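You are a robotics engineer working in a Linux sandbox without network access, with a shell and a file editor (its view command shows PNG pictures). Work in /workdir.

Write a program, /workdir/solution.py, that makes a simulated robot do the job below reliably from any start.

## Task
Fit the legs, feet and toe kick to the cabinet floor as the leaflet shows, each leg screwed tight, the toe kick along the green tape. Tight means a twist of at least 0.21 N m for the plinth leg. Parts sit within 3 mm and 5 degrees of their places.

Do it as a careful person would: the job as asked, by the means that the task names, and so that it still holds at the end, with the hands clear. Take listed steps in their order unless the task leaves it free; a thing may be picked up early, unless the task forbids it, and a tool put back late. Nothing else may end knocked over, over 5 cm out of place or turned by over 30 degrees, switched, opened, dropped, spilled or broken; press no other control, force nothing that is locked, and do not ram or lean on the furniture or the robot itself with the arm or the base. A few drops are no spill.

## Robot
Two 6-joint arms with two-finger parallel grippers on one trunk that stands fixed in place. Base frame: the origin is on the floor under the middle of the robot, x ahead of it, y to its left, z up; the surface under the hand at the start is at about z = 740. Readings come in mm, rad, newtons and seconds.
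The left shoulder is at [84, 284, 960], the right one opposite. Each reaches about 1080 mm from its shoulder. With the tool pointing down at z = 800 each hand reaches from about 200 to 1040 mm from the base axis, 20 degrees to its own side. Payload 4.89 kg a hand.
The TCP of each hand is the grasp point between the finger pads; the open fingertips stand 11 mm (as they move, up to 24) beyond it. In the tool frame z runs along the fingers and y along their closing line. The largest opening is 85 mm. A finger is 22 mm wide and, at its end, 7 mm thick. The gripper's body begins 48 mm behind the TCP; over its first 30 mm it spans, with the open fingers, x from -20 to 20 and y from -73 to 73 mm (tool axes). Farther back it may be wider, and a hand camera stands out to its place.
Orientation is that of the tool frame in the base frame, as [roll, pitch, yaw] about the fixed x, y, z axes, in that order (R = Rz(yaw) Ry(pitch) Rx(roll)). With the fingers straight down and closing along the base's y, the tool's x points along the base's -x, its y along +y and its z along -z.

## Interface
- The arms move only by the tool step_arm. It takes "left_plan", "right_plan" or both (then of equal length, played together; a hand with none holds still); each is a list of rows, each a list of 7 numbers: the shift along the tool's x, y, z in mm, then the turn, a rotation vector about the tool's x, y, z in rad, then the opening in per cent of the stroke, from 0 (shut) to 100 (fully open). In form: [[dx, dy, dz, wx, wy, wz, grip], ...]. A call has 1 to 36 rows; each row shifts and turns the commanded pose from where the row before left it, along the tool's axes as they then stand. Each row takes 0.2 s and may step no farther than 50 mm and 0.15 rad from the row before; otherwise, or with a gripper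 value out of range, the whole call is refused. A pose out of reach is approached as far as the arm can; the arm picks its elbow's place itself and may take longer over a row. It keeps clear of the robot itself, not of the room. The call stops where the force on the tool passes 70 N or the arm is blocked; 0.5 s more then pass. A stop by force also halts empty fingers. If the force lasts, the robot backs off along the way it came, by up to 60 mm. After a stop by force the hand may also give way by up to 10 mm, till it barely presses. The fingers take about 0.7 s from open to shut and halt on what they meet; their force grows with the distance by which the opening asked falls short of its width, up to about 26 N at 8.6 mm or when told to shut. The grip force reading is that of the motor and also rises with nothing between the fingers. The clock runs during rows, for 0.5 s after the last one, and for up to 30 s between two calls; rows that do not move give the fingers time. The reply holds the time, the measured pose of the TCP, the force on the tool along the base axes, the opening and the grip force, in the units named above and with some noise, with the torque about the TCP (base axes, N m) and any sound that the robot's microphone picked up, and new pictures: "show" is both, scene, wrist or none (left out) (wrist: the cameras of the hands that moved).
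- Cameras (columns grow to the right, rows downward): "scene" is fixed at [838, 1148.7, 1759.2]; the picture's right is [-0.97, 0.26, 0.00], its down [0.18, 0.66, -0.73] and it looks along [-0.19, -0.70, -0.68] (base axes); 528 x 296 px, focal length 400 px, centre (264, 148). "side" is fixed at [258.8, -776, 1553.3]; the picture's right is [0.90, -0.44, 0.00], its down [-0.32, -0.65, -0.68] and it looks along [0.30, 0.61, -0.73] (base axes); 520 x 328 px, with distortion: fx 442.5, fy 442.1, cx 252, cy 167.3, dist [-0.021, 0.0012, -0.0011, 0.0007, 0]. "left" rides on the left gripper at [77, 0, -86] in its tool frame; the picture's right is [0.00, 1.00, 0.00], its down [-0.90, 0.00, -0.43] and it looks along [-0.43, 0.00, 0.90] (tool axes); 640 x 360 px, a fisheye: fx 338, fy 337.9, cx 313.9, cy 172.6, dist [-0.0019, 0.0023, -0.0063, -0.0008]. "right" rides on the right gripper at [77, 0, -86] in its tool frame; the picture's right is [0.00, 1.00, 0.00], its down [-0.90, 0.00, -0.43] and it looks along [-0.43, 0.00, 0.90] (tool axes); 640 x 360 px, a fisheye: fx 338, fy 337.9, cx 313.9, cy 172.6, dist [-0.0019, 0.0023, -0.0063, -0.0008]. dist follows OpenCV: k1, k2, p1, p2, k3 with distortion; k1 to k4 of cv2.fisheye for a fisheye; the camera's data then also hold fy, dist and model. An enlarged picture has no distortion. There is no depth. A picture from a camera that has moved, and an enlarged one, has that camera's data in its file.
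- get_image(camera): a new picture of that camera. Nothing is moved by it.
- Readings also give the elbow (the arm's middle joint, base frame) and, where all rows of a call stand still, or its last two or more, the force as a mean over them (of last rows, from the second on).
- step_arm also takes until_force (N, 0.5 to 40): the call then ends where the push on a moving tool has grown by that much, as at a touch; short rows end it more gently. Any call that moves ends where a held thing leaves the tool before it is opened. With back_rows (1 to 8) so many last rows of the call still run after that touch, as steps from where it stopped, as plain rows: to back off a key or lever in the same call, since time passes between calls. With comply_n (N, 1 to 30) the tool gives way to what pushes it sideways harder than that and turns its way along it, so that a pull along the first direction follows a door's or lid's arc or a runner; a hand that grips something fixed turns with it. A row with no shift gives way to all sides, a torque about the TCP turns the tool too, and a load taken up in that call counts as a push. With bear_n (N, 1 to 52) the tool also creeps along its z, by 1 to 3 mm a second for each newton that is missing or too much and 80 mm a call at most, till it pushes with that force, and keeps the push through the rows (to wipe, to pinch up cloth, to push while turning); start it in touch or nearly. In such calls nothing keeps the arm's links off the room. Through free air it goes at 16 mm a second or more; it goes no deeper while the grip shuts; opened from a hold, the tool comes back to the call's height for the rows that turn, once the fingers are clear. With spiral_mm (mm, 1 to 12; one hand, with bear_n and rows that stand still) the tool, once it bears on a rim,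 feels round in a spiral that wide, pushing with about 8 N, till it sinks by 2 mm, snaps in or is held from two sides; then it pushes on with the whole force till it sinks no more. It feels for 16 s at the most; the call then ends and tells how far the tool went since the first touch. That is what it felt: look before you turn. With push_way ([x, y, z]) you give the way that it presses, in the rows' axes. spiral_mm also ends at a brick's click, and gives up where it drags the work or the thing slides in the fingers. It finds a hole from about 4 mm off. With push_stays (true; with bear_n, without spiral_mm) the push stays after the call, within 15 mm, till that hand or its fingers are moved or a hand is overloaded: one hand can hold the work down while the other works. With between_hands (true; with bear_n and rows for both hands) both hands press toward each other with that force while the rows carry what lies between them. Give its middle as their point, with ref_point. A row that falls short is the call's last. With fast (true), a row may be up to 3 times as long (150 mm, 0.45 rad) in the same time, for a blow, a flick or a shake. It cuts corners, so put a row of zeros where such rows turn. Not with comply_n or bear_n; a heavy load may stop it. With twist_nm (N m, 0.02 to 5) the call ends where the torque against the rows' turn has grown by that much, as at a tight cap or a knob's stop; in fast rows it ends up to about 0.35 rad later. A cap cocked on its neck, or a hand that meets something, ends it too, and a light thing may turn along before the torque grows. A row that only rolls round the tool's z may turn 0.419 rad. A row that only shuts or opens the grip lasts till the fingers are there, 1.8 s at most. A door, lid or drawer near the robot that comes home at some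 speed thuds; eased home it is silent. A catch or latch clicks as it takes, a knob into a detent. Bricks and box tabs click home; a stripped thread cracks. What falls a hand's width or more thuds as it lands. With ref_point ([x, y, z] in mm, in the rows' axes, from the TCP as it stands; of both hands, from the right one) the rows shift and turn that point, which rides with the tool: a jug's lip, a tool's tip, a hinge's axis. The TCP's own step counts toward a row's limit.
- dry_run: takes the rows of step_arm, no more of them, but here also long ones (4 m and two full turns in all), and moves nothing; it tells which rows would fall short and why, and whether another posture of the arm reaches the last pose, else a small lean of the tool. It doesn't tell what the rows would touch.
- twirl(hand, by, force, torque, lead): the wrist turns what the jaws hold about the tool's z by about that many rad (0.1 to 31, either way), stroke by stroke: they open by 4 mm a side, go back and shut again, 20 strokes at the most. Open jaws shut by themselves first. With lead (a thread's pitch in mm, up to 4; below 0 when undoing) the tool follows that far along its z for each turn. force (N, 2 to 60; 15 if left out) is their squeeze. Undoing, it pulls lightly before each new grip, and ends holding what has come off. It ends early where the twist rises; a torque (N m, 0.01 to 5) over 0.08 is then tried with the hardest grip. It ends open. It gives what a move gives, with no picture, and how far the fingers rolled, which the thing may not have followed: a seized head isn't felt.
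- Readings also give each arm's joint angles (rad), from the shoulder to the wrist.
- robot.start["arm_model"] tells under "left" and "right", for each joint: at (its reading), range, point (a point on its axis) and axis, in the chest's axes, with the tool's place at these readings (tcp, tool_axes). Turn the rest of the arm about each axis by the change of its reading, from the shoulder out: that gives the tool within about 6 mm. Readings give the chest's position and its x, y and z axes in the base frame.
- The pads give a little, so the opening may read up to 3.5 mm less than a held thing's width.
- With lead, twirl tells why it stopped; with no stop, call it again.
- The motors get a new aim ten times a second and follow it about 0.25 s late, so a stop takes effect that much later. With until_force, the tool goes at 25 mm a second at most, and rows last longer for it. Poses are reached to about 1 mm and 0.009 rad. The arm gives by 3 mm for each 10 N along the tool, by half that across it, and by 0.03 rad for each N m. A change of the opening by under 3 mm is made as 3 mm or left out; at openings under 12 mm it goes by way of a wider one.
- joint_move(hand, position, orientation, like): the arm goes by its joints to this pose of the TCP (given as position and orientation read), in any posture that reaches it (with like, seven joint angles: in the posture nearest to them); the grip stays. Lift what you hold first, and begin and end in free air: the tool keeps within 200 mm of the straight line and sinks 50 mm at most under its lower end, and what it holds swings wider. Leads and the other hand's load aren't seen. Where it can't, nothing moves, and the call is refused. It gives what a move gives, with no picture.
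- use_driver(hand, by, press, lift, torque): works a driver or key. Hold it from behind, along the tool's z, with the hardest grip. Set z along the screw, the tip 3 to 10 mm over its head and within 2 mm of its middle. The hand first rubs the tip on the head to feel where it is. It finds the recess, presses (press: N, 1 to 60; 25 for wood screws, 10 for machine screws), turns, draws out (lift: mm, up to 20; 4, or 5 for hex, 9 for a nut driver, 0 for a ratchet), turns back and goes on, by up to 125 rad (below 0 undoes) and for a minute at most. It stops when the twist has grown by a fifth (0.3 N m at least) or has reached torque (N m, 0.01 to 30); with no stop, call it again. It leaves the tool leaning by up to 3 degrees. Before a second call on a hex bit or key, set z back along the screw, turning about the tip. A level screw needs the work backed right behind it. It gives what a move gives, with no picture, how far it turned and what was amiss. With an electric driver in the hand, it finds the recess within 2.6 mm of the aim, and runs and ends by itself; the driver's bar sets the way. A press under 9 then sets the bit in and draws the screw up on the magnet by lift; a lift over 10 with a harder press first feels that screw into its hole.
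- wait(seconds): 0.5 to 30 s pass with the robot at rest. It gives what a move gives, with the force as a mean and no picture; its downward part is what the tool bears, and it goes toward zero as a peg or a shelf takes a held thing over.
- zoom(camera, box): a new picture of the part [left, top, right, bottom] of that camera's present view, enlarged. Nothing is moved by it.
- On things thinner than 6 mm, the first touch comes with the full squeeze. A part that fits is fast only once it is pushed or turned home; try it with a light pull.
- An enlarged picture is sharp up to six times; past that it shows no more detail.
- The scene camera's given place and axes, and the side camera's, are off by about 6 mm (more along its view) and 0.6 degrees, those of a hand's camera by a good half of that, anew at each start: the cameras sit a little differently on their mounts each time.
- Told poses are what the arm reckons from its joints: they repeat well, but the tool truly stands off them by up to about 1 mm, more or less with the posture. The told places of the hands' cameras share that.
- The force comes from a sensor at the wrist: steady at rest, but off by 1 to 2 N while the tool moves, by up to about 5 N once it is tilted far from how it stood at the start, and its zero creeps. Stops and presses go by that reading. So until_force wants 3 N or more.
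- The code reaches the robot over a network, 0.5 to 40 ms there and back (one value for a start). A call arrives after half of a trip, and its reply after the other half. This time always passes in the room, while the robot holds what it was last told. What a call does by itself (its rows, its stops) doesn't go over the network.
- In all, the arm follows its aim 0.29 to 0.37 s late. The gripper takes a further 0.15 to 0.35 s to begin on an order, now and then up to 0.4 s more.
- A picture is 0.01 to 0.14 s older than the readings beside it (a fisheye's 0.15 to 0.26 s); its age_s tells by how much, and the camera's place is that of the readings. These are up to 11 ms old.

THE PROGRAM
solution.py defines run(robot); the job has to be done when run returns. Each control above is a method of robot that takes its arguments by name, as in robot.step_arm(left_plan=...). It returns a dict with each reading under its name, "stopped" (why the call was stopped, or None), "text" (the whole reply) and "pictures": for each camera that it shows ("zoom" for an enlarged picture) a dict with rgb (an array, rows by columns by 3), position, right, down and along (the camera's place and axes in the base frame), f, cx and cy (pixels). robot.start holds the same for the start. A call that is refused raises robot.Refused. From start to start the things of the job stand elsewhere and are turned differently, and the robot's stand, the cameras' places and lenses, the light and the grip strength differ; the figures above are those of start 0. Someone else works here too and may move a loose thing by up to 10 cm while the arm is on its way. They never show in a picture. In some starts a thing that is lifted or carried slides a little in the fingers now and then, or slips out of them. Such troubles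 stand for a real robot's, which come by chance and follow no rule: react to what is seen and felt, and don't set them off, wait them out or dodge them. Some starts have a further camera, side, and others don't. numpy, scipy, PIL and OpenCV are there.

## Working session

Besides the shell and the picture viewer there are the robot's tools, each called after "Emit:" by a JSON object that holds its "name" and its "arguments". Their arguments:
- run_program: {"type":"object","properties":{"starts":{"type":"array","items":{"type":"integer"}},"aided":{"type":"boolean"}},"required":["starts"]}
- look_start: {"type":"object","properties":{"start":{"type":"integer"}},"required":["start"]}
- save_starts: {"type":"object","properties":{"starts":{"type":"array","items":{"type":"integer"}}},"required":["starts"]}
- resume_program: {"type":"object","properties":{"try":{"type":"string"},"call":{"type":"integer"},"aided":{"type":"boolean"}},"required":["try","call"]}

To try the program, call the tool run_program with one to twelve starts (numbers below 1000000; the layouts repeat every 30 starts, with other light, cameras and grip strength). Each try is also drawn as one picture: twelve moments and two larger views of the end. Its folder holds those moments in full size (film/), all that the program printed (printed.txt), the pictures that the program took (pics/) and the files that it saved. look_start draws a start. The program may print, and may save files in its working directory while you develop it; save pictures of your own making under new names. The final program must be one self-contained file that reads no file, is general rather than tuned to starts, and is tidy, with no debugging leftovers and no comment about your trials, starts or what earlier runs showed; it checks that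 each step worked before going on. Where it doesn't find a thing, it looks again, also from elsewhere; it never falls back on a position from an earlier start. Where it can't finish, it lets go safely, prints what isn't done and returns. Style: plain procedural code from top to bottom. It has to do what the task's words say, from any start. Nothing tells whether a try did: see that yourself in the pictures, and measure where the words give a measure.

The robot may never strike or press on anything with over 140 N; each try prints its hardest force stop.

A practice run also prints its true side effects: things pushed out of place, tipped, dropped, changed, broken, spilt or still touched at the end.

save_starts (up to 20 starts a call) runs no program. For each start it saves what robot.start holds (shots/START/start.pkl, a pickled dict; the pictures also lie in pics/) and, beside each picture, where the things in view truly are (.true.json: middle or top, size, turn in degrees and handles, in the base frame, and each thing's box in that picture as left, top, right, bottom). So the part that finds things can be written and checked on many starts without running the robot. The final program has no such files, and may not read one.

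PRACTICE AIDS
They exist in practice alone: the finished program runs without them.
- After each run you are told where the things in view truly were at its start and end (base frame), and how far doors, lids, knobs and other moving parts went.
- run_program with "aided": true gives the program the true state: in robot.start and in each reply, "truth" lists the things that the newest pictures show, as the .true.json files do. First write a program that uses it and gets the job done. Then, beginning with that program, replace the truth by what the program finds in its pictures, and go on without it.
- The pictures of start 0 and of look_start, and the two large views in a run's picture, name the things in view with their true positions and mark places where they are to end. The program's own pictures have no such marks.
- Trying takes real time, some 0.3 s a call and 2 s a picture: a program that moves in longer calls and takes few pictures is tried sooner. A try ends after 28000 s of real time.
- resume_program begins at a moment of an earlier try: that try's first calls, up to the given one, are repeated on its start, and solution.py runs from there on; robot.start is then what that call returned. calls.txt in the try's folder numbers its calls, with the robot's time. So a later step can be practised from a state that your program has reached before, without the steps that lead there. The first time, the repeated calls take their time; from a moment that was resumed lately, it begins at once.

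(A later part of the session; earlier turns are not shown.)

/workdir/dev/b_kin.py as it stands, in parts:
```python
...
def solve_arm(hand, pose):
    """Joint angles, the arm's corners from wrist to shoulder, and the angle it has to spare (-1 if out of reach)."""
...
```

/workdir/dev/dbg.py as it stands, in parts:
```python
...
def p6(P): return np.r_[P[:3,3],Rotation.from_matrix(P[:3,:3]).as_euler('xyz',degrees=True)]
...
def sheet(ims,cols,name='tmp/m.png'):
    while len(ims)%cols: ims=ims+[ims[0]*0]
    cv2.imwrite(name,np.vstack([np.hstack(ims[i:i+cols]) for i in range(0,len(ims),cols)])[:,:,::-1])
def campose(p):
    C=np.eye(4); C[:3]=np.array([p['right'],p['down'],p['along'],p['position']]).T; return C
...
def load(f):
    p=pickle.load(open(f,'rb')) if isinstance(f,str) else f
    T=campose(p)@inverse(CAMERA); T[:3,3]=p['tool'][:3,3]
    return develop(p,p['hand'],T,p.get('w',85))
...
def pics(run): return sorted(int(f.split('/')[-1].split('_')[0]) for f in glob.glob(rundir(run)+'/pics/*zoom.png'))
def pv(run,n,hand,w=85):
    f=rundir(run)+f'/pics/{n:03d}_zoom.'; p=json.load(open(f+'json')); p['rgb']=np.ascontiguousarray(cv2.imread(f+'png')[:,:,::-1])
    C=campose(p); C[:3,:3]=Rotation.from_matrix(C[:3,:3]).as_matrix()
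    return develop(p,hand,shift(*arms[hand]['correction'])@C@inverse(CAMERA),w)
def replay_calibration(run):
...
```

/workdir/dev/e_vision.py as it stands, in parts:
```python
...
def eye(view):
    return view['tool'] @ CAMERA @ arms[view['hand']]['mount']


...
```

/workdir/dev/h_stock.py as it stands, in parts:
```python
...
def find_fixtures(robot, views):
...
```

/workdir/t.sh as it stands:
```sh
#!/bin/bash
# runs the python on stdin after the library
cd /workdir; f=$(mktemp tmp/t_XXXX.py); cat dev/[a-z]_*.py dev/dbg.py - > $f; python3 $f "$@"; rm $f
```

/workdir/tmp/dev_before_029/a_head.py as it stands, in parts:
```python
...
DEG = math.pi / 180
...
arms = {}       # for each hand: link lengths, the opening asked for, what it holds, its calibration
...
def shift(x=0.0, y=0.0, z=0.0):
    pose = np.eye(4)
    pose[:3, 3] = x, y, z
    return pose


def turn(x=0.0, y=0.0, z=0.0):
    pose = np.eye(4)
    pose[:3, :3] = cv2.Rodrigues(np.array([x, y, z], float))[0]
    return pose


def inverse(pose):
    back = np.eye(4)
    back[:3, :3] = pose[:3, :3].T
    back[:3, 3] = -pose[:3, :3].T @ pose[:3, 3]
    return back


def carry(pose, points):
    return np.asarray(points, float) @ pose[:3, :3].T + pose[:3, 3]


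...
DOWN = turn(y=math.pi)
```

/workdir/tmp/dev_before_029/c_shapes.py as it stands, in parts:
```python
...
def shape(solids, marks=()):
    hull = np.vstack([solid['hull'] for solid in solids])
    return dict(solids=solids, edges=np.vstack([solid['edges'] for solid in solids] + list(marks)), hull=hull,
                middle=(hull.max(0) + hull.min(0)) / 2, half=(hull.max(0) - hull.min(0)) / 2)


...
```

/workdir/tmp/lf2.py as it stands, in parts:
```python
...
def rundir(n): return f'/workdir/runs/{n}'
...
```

View /workdir/tmp/m.png

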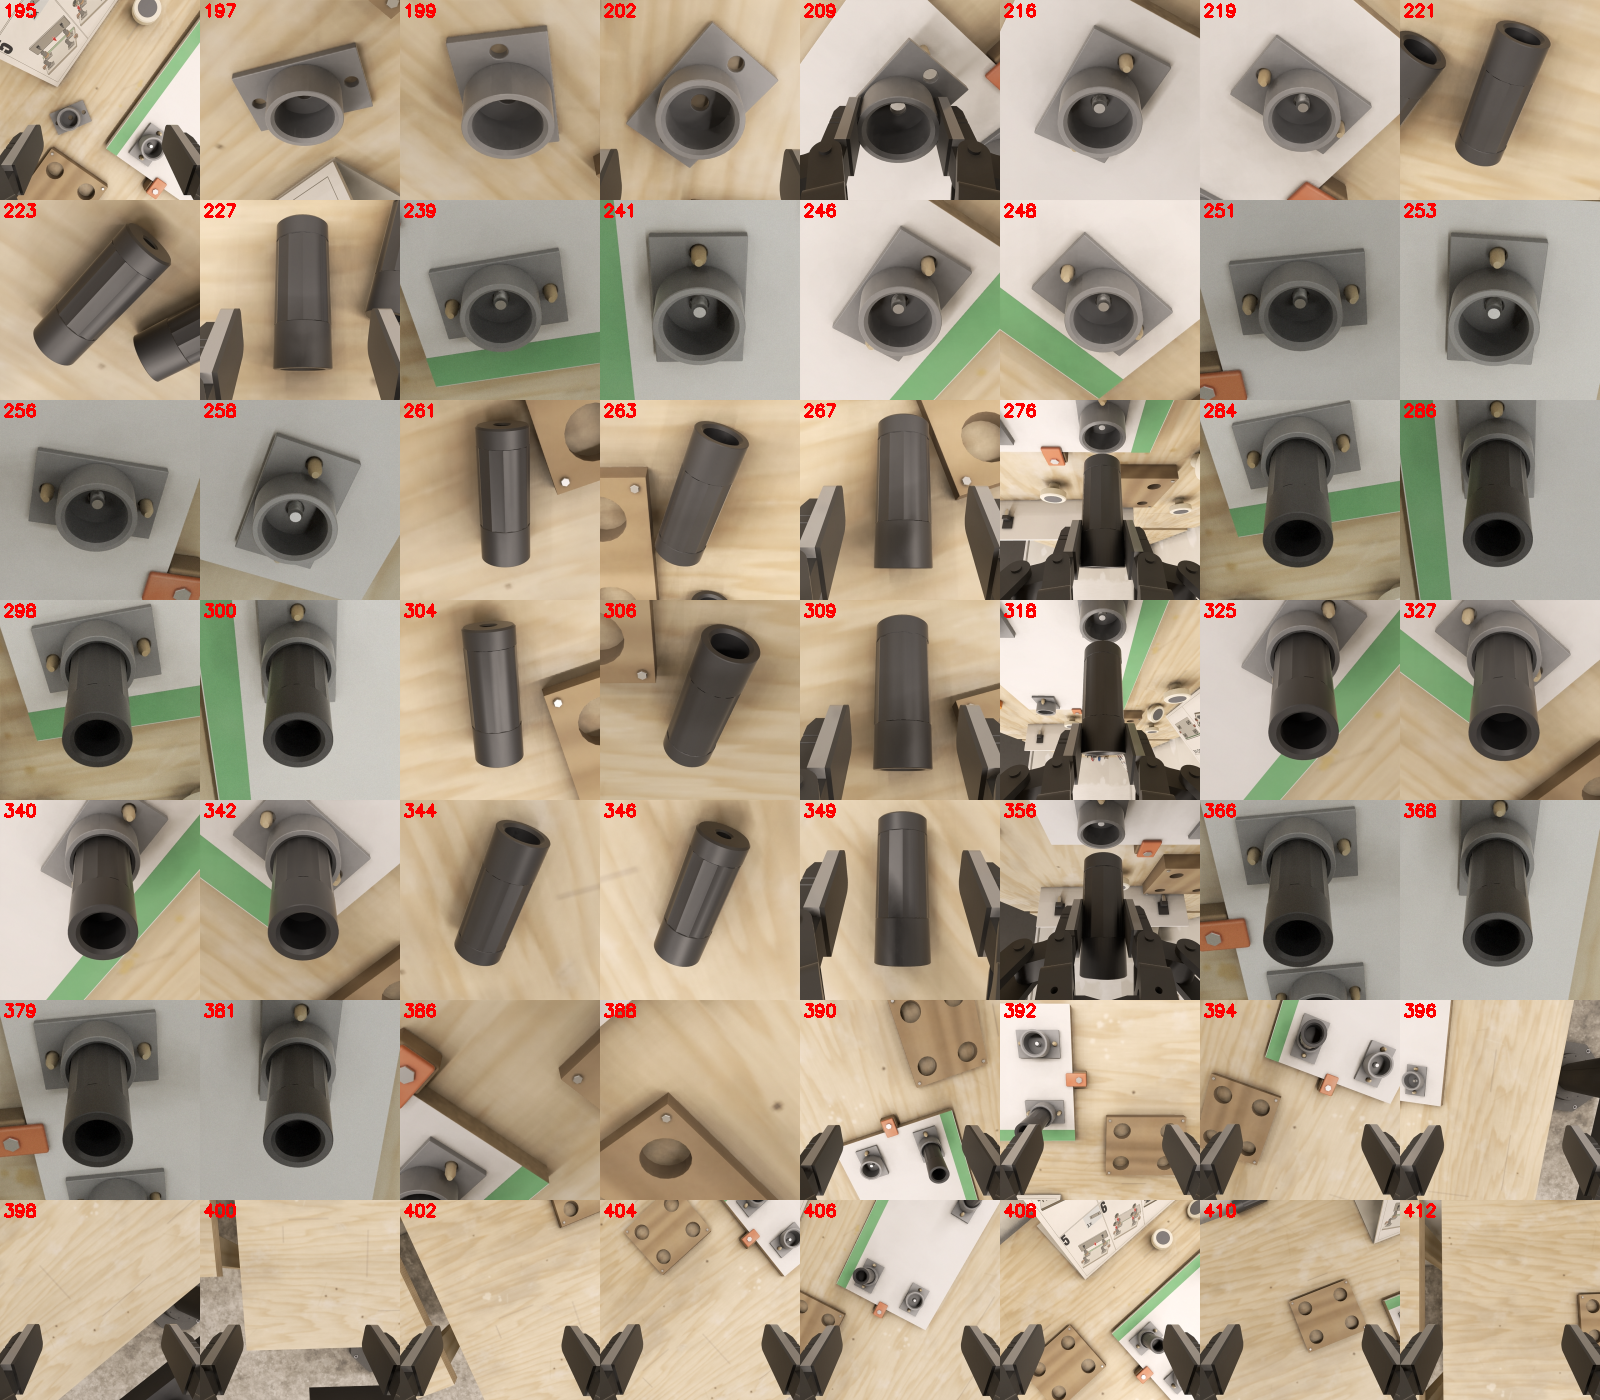

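```bash
cd /workdir && export OMP_NUM_THREADS=1; ./t.sh <<'E'
r='032_start1014'
N=pics(r)
def thumb(n,s=320):
    im=cv2.resize(cv2.imread(rundir(r)+f'/pics/{n:03d}_zoom.png')[:,:,::-1],(s,s),interpolation=cv2.INTER_AREA).copy()
    cv2.putText(im,str(n),(3,16),0,0.55,(255,0,0),2); return im
sheet([thumb(n) for n in N if 396<=n<=436],5)
wide=[n for n in N if json.load(open(rundir(r)+f'/pics/{n:03d}_zoom.json'))['f']<700]
print(len(wide),[n for n in wide if n>380])
for n in (221,223,227,386,388,390):
    p=json.load(open(rundir(r)+f'/pics/{n:03d}_zoom.json')); c=np.array(p['position']); a=np.array(p['along']); print(n,c+a*(756-c[2])/a[2])
E
```

```text
205 [390, 392, 394, 396, 398, 400, 402, 404, 406, 408, 410, 412, 416, 418, 420, 422, 424, 426, 428, 430, 432, 519, 521, 523, 525, 527, 529, 531, 533, 536, 538, 540, 542, 544, 546, 548, 551, 553, 555, 557, 559, 561, 563, 565, 567, 653, 655, 657, 660, 662, 664, 666, 668, 670, 672, 674, 676, 678, 680, 682, 685, 687, 689, 691, 693, 695, 697, 699, 701, 766, 768, 770, 773, 775, 777, 779, 781, 783, 785, 787, 789, 791, 793, 795, 799, 801, 803, 805, 807, 809, 811, 813, 815, 869, 871, 873, 876, 878, 881, 883, 885, 887, 889, 891, 893, 895, 897, 899, 902, 904, 906, 908, 910, 912, 914, 916, 918, 1003, 1005, 1007, 1009, 1011, 1013, 1015, 1017, 1019, 1021, 1024, 1026, 1028, 1030, 1032, 1035, 1037, 1039, 1041, 1043, 1045, 1047, 1049, 1051, 1111, 1113, 1115, 1118, 1120, 1122, 1124, 1126, 1128, 1130, 1132, 1134, 1136, 1139, 1141, 1144, 1146, 1148, 1150, 1152, 1154, 1156, 1158, 1160, 1221, 1223, 1225]
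221 [753.01 467.74 756.  ]
223 [752.89 467.04 756.  ]
227 [767.52 466.5  756.  ]
386 [739.77 188.26 756.  ]
388 [739.67 216.03 756.  ]
390 [729.88 206.15 756.  ]
```

View /workdir/tmp/m.png

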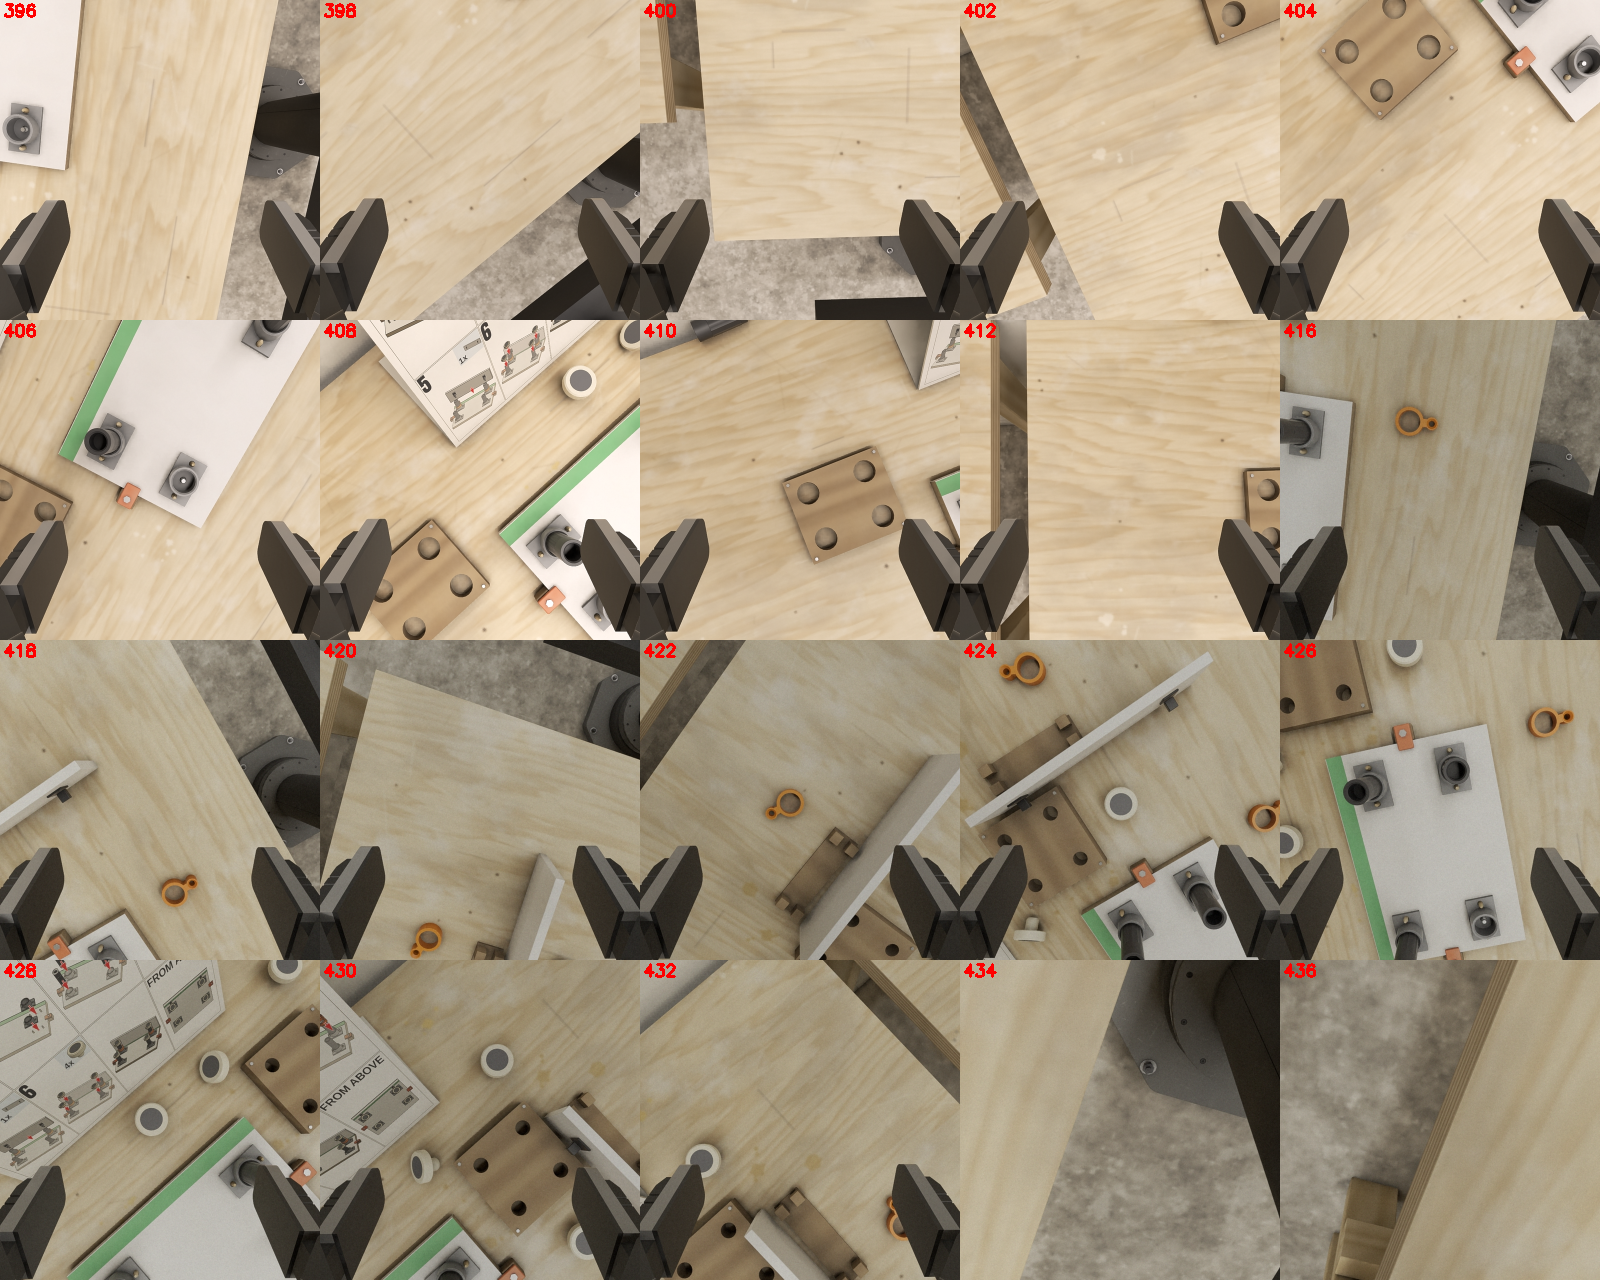

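```bash
cd /workdir && export OMP_NUM_THREADS=1; ./t.sh <<'E'
r='032_start1014'
V,N=replay_calibration(r)
find_fixtures(None,V)
for t in things: print(t['kind'],p6(t['pose']))
pickle.dump((things,arms),open('tmp/s1014.pkl','wb'))
v=pv(r,410,'left'); C=eye(v); S=v['image'].shape[0]; print(S)
px=np.array([92,11])*S/320
d=C[:3,:3]@np.r_[(px-v['centre'])/v['f'],1]; P=C[:3,3]+d*(756-C[2,3])/d[2]; print(P)
ims=[]
for n in N:
    p=json.load(open(rundir(r)+f'/pics/{n:03d}_zoom.json')); q=carry(inverse(campose(p)),P)
    u=q[:2]/q[2]*p['f']+(p['cx'],p['cy'])
    if q[2]>0 and (u>-20).all() and (u<S+20).all():
        im=cv2.resize(cv2.imread(rundir(r)+f'/pics/{n:03d}_zoom.png')[:,:,::-1],(400,400),interpolation=cv2.INTER_AREA).copy(); cv2.putText(im,str(n),(3,390),0,0.55,(255,0,0),2); ims.append(im); print(n,u)
sheet(ims[:8],4)
print(arms['left']['base'],arms['right']['base'])
for lean in range(0,80,10):
    T=shift(*P)@turn(y=-lean*DEG)@DOWN
    print(lean,solve_arm('left',T)[2], solve_arm('left',T@turn(z=3))[2])
E
```

```text
floor [691.02 -29.77 740.     0.    -0.    -0.01]
leaflet [ 960.44 -101.77  740.      0.      0.      0.21]
wall [1173.38  -29.77  740.03    0.     -0.     -0.02]
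leg_rack [834.26 292.71 740.    -0.     0.   179.98]
foot_rack [ 804.18 -337.35  740.     -0.     -0.     -0.01]
640
[1160.65  357.9   756.  ]
410 [183.13  27.84]
412 [570.02 -10.8 ]
546 [178.82  28.04]
548 [572.12  -8.11]
680 [115.93  66.46]
793 [161.36  35.61]
897 [189.98  23.81]
899 [581.7  -1.3]
1030 [136.37  50.98]
1139 [137.82  49.74]
[ 59.8 420.1 959.8] [  59.8 -419.9  959.8]
0 -1 -1
10 -1 -1
20 -1 -1
30 -1 -1
40 -1 -1
50 -1 -1
60 -1 -1
70 -1 -1
```

View /workdir/tmp/m.png

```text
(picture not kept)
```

```bash
cd /workdir && for d in runs/0*; do if [ -f $d/printed.txt ] && grep -q "left the tool\|has slipped" $d/printed.txt; then echo "== $d"; grep -i "setback\|All parts\|Not fitted" $d/printed.txt | cut -c1-110 | grep -A2 "left the tool\|has slipped" | head -8; fi; done; ls runs | wc -l; cat dev/spy.py
```

```text
== runs/015_start8
== runs/016_start8
== runs/019_start120
== runs/019_start122
== runs/019_start125
== runs/020_start130
== runs/020_start151
== runs/020_start154
== runs/027_start350
Setback: stopped in row 6 (left hand): the held thing left the tool; the commanded pose is now the measured on
Setback: a socket was not where it had been.
Setback: stopped in row 5 (right hand): the held thing left the tool; the commanded pose is now the measured o
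Setback: a hanger was not where it had been.
Setback: stopped in row 7 (right hand): the held thing left the tool; the commanded pose is now the measured o
Setback: a hanger was not where it had been.
Setback: stopped in row 9 (right hand): the held thing left the tool; the commanded pose is now the measured o
Setback: a foot was not where it had been.
== runs/028_start341
Setback: stopped in row 20 (left hand): the held thing left the tool; the commanded pose is now the measured o
Setback: a socket was not where it had been.
Setback: the leg has been moved.
--
Setback: stopped in row 6 (right hand): the held thing left the tool; the commanded pose is now the measured o
Setback: a foot was not where it had been.
Setback: a foot was not where it had been.
== runs/030_start1002
Setback: stopped in row 6 (left hand): the held thing left the tool; the commanded pose is now the measured on
Setback: stopped in row 6 (left hand): the held thing left the tool; the commanded pose is now the measured on
Setback: stopped in row 16 (left hand): the held thing left the tool; the commanded pose is now the measured o
Setback: a socket was not where it had been.
Setback: a socket was not where it had been.
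--
Setback: stopped in row 6 (left hand): the held thing left the tool; the commanded pose is now the measured on
Setback: a leg was not where it had been.
== runs/030_start1003
Setback: stopped in row 6 (left hand): the held thing left the tool; the commanded pose is now the measured on
Setback: a leg was not where it had been.
Setback: a leg was not where it had been.
== runs/031_start1011
== runs/032_start1014
Setback: stopped in row 19 (left hand): the held thing left the tool; the commanded pose is now the measured o
Setback: a leg was not where it had been.
Setback: a leg was missing.
== runs/032_start1015
Setback: stopped in row 28 (right hand): the held thing left the tool; the commanded pose is now the measured 
All parts are fitted, and the legs are tight.
126


# ---- development only
import pickle, time, traceback, os, warnings
warnings.filterwarnings('ignore', 'Gimbal')
np.set_printoptions(precision=1, suppress=True, linewidth=200)
LOG = open('log.txt', 'w')
NAMES = {'leg socket': 'socket', 'plinth leg': 'leg', 'glide foot': 'foot', 'toe kick hanger': 'hanger', 'toe kick board': 'board'}
COUNT = dict(call=0, view=0, depth=0)
def log(*a): print(' ' * COUNT['depth'], *a, file=LOG, flush=True)
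def p6(P): return np.r_[P[:3, 3], Rotation.from_matrix(P[:3, :3]).as_euler('xyz', degrees=True)]
def rel(A, B): return np.r_[(inverse(A) @ B)[:3, 3], turn_between(A, B) / DEG]
class Spy:
    def __init__(self, robot): self._r = robot
    def __getattr__(self, name):
        f = getattr(self._r, name)
        if name in ('start', 'Refused'): return f
        def call(**k):
            t0 = time.time(); r = f(**k); COUNT['call'] += 1; COUNT[name] = round(COUNT.get(name, 0) + time.time() - t0, 1)
            if 'truth' in r and name == 'zoom': now['truth'] = r['truth']
            if name == 'zoom': return r
            h = k.get('hand') or ('left' if 'left_plan' in k else 'right')
            extra = [l for l in r['text'].split('\n') if not l.startswith(('left_', 'right_', 'chest', 't:', 'left j', 'right j'))]
            opts = {a: b for a, b in k.items() if not a.endswith('_plan') and a != 'hand'}
            log(f"#{COUNT['call']} t={r['t']:.0f} ({time.time() - t0:.0f}) {name} {h[0]} n={len(k.get(h + '_plan', []))}", opts or '', np.array(r[h + '_position']), 'F', np.array(r[h + '_force']), 'w', r[h + '_gripper_width'], extra or '')
            return r
        return call
def truth_miss(kind, pose):
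    c = [np.r_[np.array(t['centre']) - middle(kind, pose), t['tilt']] for t in now.get('truth') or [] if NAMES.get(t['name']) == kind]
    return min(c, key=lambda v: norm(v[:3])) if c else ''
def spy(name, before=None, after=None):
    f = globals()[name]
    def g(*a, **k):
        if before: log(name, *before(*a, **k))
        COUNT['depth'] += 1; t0 = time.process_time()
        try: r = f(*a, **k)
        except Trouble as e: log('TROUBLE', name, e); raise
        finally: COUNT['depth'] -= 1
        if after: log('=' + name, *after(r, *a, **k), f'{time.process_time() - t0:.0f}s')
        return r
    globals()[name] = g
_develop = develop
os.makedirs('v', exist_ok=True)
def develop(picture, hand, tool, opening):
    v = _develop(picture, hand, tool, opening); v['n'] = COUNT['view']; COUNT['view'] += 1
    p = dict(picture, hand=hand, tool=tool, w=opening, correction=arms[hand]['correction']); p['rgb'] = cv2.imencode('.jpg', p['rgb'], [cv2.IMWRITE_JPEG_QUALITY, 97])[1]
    pickle.dump(p, open(f"v/{v['n']}.pkl", 'wb'))
    return v
FITS = open('fits.pkl', 'wb')
def after_fit(r, views, kind, starts, *a, **k):
    pickle.dump(dict(views=[v['n'] for v in views], kind=kind, starts=starts, pose=r[0], share=r[1], a=a, k=k), FITS); FITS.flush()
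    return kind, [v['n'] for v in views], f'{r[1]:.2f}', p6(r[0]), 'moved', middle(kind, r[0]) - middle(kind, starts[0]), f'{norm(turn_between(starts[0], r[0])) / DEG:.1f}', 'true', truth_miss(kind, r[0])
spy('best_fit', None, after_fit)
def checkpoint():
    pickle.dump((things, arms, now.get('table')), open(f"v/state{COUNT['call']}.pkl", 'wb'))
    return f"state{COUNT['call']}"
spy('fit_part', lambda robot, part: (part['kind'], p6(part['pose']), checkpoint()))
for _n in ('inspect', 'pick_up', 'put_down', 'screw_tight'):
    spy(_n, lambda robot, part, *a, **k: (part['kind'],), (lambda r, *a, **k: (r,)) if _n == 'inspect' else None)
spy('see_load', lambda *a: ())
spy('check_fitted', lambda *a: (checkpoint(),))
spy('empty_hands', lambda *a: (checkpoint(),))
spy('search', lambda robot, *a: a)
spy('survey', lambda robot, *a: a)
spy('still_there', None, lambda r, views, part, least: (r, part['kind'], [v['n'] for v in views][:3], np.round(colour(best_views(views, part['kind'], part['pose']), part['kind'], part['pose']), 2).tolist(), round(fit(best_views(views, part['kind'], part['pose']), part['kind'], part['pose'], (1,) * 6, (2, 1.2), others=all_but(part))[1], 2)))
spy('plan_move', None, lambda r, part, *a, **k: (None,) if r is None else (r['hand'], f"{r['cost']:.1f}", r['opening'], r['release'], 'lean', round(tilt(part['pose'] @ r['grip'] @ DOWN)), round(tilt(r['end'] @ r['grip'] @ DOWN)), 'end', p6(r['end'])))
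spy('calibrate', None, lambda r, hand, *a: (hand, p6(r[0]), f'{r[1]:.2f}'))
spy('take_stock', None, lambda r, *a: ({k: missing(k) for k in KIT if missing(k)},))
def dumping(name):
    f = globals()[name]
    def g(robot, hand, goal, *a, **k):
        start = tool_pose(hand)
        try: return f(robot, hand, goal, *a, **k)
        except Trouble as e:
            COUNT['dump'] = COUNT.get('dump', 0) + 1
            pickle.dump((things, arms, {a: b for a, b in now.items() if a != 'pictures'}, hand, start, goal), open(f"v/fail{COUNT['dump']}.pkl", 'wb'))
            log('TROUBLE', name, e, f"fail{COUNT['dump']}", 'from', p6(start), 'to', p6(goal), 'at', p6(tool_pose(hand)), now[hand + '_joint angles'], solve_arm(hand, goal, 0)[0].round(2).tolist()); raise
    globals()[name] = g
dumping('travel'); dumping('go')
_run = run
def run(robot):
    global take_stock
    t0 = time.time()
    if RESUME:
        def take_stock(robot):
            t, a, now['table'] = pickle.loads(RESUME); things[:] = t; [arms[h].update(a[h], limits=arms[h]['limits']) for h in a]
        robot.start.setdefault('arm_model', ARM_MODEL)
        robot.start['pictures'] = {h: robot.get_image(camera=h)['pictures'][h] for h in HANDS}
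    try: _run(Spy(robot))
    except Exception: traceback.print_exc(); log(traceback.format_exc())
    checkpoint()
    print('real', round(time.time() - t0), 'cpu', round(time.process_time()), 'MB', __import__('resource').getrusage(0).ru_maxrss // 1024)
RESUME = None
DROPS = {}
_follow = follow
RNG = np.random.default_rng()
def follow(robot, hand, poses, **options):
    load = arms[hand]['load']
    if load and not options and len(poses) > 11 and not load.get('dropped') and RNG.random() < DROPS.get(load['kind'], 0) and COUNT.get('drop' + load['kind'], 0) < DROPS['most']:
        k = int(RNG.integers(0, len(poses) - 8)); load['dropped'] = True
        COUNT['drop' + load['kind']] = COUNT.get('drop' + load['kind'], 0) + 1
        rows, before = [], tool_pose(hand)
        for i, pose in enumerate(poses[:min(k + 4, 36)]):
            rows.append([round(float(v), 5) for v in [*(inverse(before) @ pose)[:3, 3], *turn_between(before, pose), (now[hand + '_gripper_width'] + 5) / 0.85 * (i >= min(k, 32))]]); before = pose
        log('DROP', load['kind'], k, len(poses), p6(poses[k]))
        note(robot.step_arm(**{hand + '_plan': rows})); set_fingers(robot, hand, 0)
        return dict(stopped='test drop of ' + load['kind'])
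    return _follow(robot, hand, poses, **options)
```

```bash
cd /workdir && grep -c "DROP leg" runs/*/log.txt | grep -v ":0" | tr '\n' ' '; echo; for f in $(grep -l "DROP leg" runs/*/log.txt); do echo "== $f: $(grep -c 'a leg was missing' $(dirname $f)/printed.txt) missing; $(grep 'All parts\|Not fitted' $(dirname $f)/printed.txt)"; grep "DROP leg\|^ *fit_part leg" $f | cut -c1-100 | sed 's/  */ /g'; done | head -150
```

```text
runs/022_start138/log.txt:2 runs/022_start139/log.txt:2 runs/022_start141/log.txt:2 runs/022_start142/log.txt:2 runs/022_start143/log.txt:2 runs/022_start145/log.txt:1 runs/024_start146/log.txt:1 runs/024_start147/log.txt:2 runs/024_start148/log.txt:1 runs/024_start149/log.txt:1 runs/024_start186/log.txt:2 runs/024_start192/log.txt:2 
== runs/022_start138/log.txt: 0 missing; Not fitted: 1 x leg, 2 x hanger, 1 x board, 4 x foot
 fit_part leg [ 534.1 148.3 756. -174.4 90. 0. ] state232
 fit_part leg [ 831.2 251.6 756. -132.1 90. -109.7] state266
 DROP leg 8 25 [774. 183.6 911.7 156.3 -15.5 45.2]
 fit_part leg [ 571.4 328.4 756.4 -179.7 89.7 110.4] state296
 fit_part leg [ 778.4 132.8 756.5 -179.7 89.7 57.9] state330
 DROP leg 14 34 [637.4 58. 957. 136.5 -15. 178.2]
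 fit_part leg [738.8 147.7 740. 0. 0. 0. ] state357
 fit_part leg [606.9 49.1 740. 0. 0. 0. ] state367
 fit_part leg [811.4 72.1 756. 53.3 90. 108. ] state423
== runs/022_start139/log.txt: 0 missing; Not fitted: 2 x hanger, 1 x board, 4 x foot
 fit_part leg [682.7 385.9 756. 176.1 90. -31.5] state271
 DROP leg 10 27 [ 662.8 138.5 912.2 -167.9 -7.4 133.7]
 fit_part leg [ 392. -107.2 756. 179.3 90. -59.3] state309
 fit_part leg [ 898.4 284.3 755.9 -179.9 89.6 31.9] state344
 fit_part leg [878.7 148.1 756.4 -2.1 89.9 -45.9] state379
 DROP leg 2 39 [519.5 338.7 914.8 180. -45.4 -30.1]
 fit_part leg [658.7 43.9 740. 0. 0. 0. ] state424
 fit_part leg [520.5 311.6 740. 0. 0. 0. ] state434
 fit_part leg [ 762.9 105.7 756. -176.4 90. -11.3] state444
 fit_part leg [488.9 351.7 756. 169.2 90. -44.5] state469
 fit_part leg [747.2 111.2 740. 0. 0. 0. ] state505
 fit_part leg [766.6 116.8 756. 2.6 90. 165.9] state515
== runs/022_start141/log.txt: 0 missing; All parts are fitted, and the legs are tight.
 fit_part leg [888.1 5.9 756. 60.1 90. 150.6] state303
 DROP leg 23 32 [ 769. -117.6 895.4 -159.8 40.8 119.6]
 fit_part leg [ 728.3 191.7 756.1 179.2 89.8 -178.6] state339
 DROP leg 15 45 [ 635.3 225.3 906.6 -173.9 -5. 102.8]
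 fit_part leg [ 658.6 174. 756.3 -179.2 89.5 -11.1] state374
 fit_part leg [650.8 474.5 756.2 174.7 89.8 103.9] state429
 fit_part leg [ 753.5 -144.2 740. 0. 0. 0. ] state464
 fit_part leg [599. 231.7 740. 0. 0. 0. ] state474
 fit_part leg [ 753. -103.4 772. -105.2 90. 0. ] state486
 fit_part leg [704.6 217.7 756. -5.7 90. 79.2] state521
== runs/022_start142/log.txt: 0 missing; Not fitted: 1 x hanger, 1 x board, 4 x foot
 fit_part leg [ 384.2 202.5 756. -164.5 90. -102.3] state185
 DROP leg 13 30 [ 536.4 98.6 895.6 -141.7 2.8 165.1]
 fit_part leg [ 591.5 428.3 756. -173.7 90. -116. ] state220
 fit_part leg [816.8 157.7 756. 143.1 90. -54.3] state256
 DROP leg 11 25 [ 709.8 190.4 889.4 -143.9 14.8 127.4]
 fit_part leg [829.1 276.9 755.5 179.2 89.9 0.2] state285
 fit_part leg [569.8 58.9 740. 0. 0. 0. ] state321
 fit_part leg [686.5 197.4 740. 0. 0. 0. ] state331
 fit_part leg [ 602.6 -51.3 772. -178.9 90. -57.6] state345
 fit_part leg [801.5 186.6 756.3 180. 89.9 109.7] state379
== runs/022_start143/log.txt: 0 missing; All parts are fitted, and the legs are tight.
 fit_part leg [ 488.3 -0.2 756. -171.4 90. -14.5] state227
 DROP leg 8 27 [525.2 -48.7 896.5 147.4 -19.7 19.1]
 fit_part leg [ 805.3 362.2 756. -165.7 90. -79.7] state260
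 fit_part leg [ 443.4 307. 756.4 -179.8 89.2 -17.6] state296
 DROP leg 5 25 [ 469.5 263.1 887.1 -160.3 1.4 173.2]
 fit_part leg [798. 106.6 755.1 -89.7 90. 65.1] state327
 fit_part leg [566.6 -81.8 740. 0. 0. 0. ] state365
 fit_part leg [523.1 218.9 740. 0. 0. 0. ] state375
 fit_part leg [ 372.2 -179.5 756. 176.9 90. -140.2] state385
 fit_part leg [ 489.1 104. 756. -133.1 90. 39. ] state421
== runs/022_start145/log.txt: 0 missing; Not fitted: 1 x hanger, 1 x board, 4 x foot
 fit_part leg [869.8 388.4 740. -0. 0. 0. ] state249
 fit_part leg [ 611.6 448.6 756. 179.8 90. -102.2] state285
 fit_part leg [830. 229. 755.9 177.3 89.8 -13.7] state321
 fit_part leg [481.3 223.6 755.4 179.3 89.5 157.8] state359
 DROP leg 10 25 [ 578. 181.3 889.3 -146.3 8.5 129.1]
 fit_part leg [596.1 173.3 740. 0. 0. 0. ] state381
 fit_part leg [ 415.9 -187.1 756.7 -180. 89.6 166.8] state432
== runs/024_start146/log.txt: 0 missing; All parts are fitted, and the legs are tight.
 fit_part leg [ 736.6 2.8 756. -175. 90. -89.7] state305
 DROP leg 4 23 [ 714.7 -5. 918.8 -156.2 0. 79.2]
 fit_part leg [637.5 303. 756. 10.8 90. 100. ] state340
 fit_part leg [ 821.2 225.8 756.3 -177.1 89.7 45.7] state374
 fit_part leg [835.8 101. 756.2 172.6 89.8 32.8] state408
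 fit_part leg [670.3 -23.3 740. 0. 0. 0. ] state444
 fit_part leg [697.4 -1.2 774.4 179.8 89.7 81.5] state458
== runs/024_start147/log.txt: 0 missing; All parts are fitted, and the legs are tight.
 fit_part leg [ 739.9 376. 756. -176.7 90. -42.6] state219
 DROP leg 15 37 [ 724.5 132.9 895.7 -135.4 -4.7 -151.9]
 fit_part leg [394.1 192.7 756. 26.1 90. 64.9] state255
 DROP leg 9 25 [552. 34. 912.4 162.6 -6.9 63.2]
 fit_part leg [ 694.6 301.9 756. -179. 89.8 67.6] state292
 fit_part leg [778.9 425.7 755.8 180. 89.8 150.6] state329
 fit_part leg [730. 70. 740. 0. 0. 0.] state368
 fit_part leg [421.4 183.3 740. 0. 0. 0. ] state380
 fit_part leg [760. 125.5 756. 175.7 90. 176.3] state390
 fit_part leg [ 394.5 134.4 756. 150.4 90. -156. ] state424
== runs/024_start148/log.txt: 0 missing; All parts are fitted, and the legs are tight.
 fit_part leg [ 603.6 550.4 756. -123.3 90. -73.7] state295
 fit_part leg [ 406.8 396.3 756. -134.8 90. -85.8] state331
 fit_part leg [ 407.6 316.5 756. -178.2 90. -155.2] state367
 fit_part leg [ 731.9 177.3 756. -140.9 90. -50.1] state374
 fit_part leg [ 407.6 316.4 756.3 -179.9 89.7 -156.9] state412
 fit_part leg [ 366.8 348.6 756. -166.3 90. -143.7] state422
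 DROP leg 6 27 [ 445.1 332.7 895.7 -153.2 -30. 171.4]
 fit_part leg [461.1 308.7 740. 0. 0. 0. ] state443
 fit_part leg [ 417.8 420.1 756. -173.5 90. -170. ] state453
== runs/024_start149/log.txt: 0 missing; Not fitted: 1 x foot
 fit_part leg [821.7 439.9 756. 6.6 90. 170.2] state166
 fit_part leg [751.7 129.1 756. 180. 90. -14.6] state202
 DROP leg 7 24 [ 739.8 39.2 940.9 -166.2 -3. 153.8]
 fit_part leg [ 852.8 -179.3 756. -174.4 90. -85.8] state231
 fit_part leg [ 918. -1.8 756.2 -180. 89.6 26.6] state268
 fit_part leg [740.9 -33.2 740. 0. 0. 0. ] state305
 fit_part leg [ 431.2 -90. 756.1 -179.1 89.8 -148. ] state358
== runs/024_start186/log.txt: 0 missing; Not fitted: 1 x foot
 fit_part leg [652.6 386.9 756. 13.5 90. 24.3] state224
 fit_part leg [ 661.2 166.5 756. -178.7 89.9 -163.2] state258
 DROP leg 10 23 [ 672.9 142.4 893.9 -150.5 19.7 163.2]
 fit_part leg [ 686.8 542.9 756.1 -179.1 89.7 60.6] state289
 fit_part leg [ 749.4 155.3 756.4 -179.4 89.7 79.2] state326
 DROP leg 15 35 [697.8 87.9 893.9 133.9 -11.7 177. ]
 fit_part leg [658. 130.2 740. 0. 0. 0. ] state353
 fit_part leg [687.6 85.5 740. 0. 0. 0. ] state367
 fit_part leg [688.6 180. 756. -0.2 89.9 11.9] state381
 fit_part leg [814.9 210.3 755.2 2.5 89.9 92.4] state417
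== runs/024_start192/log.txt: 0 missing; All parts are fitted, and the legs are tight.
 fit_part leg [ 495.5 182.7 756. -165.5 90. -101.1] state249
 fit_part leg [ 716.5 243.4 756. -110.3 90. 16.4] state284
 DROP leg 8 36 [ 710.5 234.6 895.7 -146.4 -31.4 -113.5]
 fit_part leg [749.2 238.1 756. 179.7 89.7 46.8] state318
 fit_part leg [572. 356.2 756.1 179.4 89.7 21. ] state329
 DROP leg 9 27 [626.8 230. 925.7 154.5 -14. 45.9]
 fit_part leg [724.2 210.8 740. 0. 0. 0. ] state359
 fit_part leg [752.3 209.4 756. 2. 90. 71.5] state370
 fit_part leg [677.3 181.2 740. 0. 0. 0. ] state405
 fit_part leg [725.8 144.9 756. 23.7 90. 43.7] state419
 fit_part leg [ 544.5 17.5 756.1 -169.2 89.8 -102.4] state454
```

```bash
cd /workdir && export OMP_NUM_THREADS=1; ./t.sh <<'E'
r='032_start1014'
N=pics(r)
def thumb(n,s=170):
    im=cv2.resize(cv2.imread(rundir(r)+f'/pics/{n:03d}_zoom.png')[:,:,::-1],(s,s),interpolation=cv2.INTER_AREA).copy()
    cv2.putText(im,str(n),(3,16),0,0.55,(255,0,0),2); return im
sheet([thumb(n) for n in N if 434<=n<=517][::2]+[thumb(n) for n in N if 569<=n<=651][::2],9)
E
```

```text
(no output)
```

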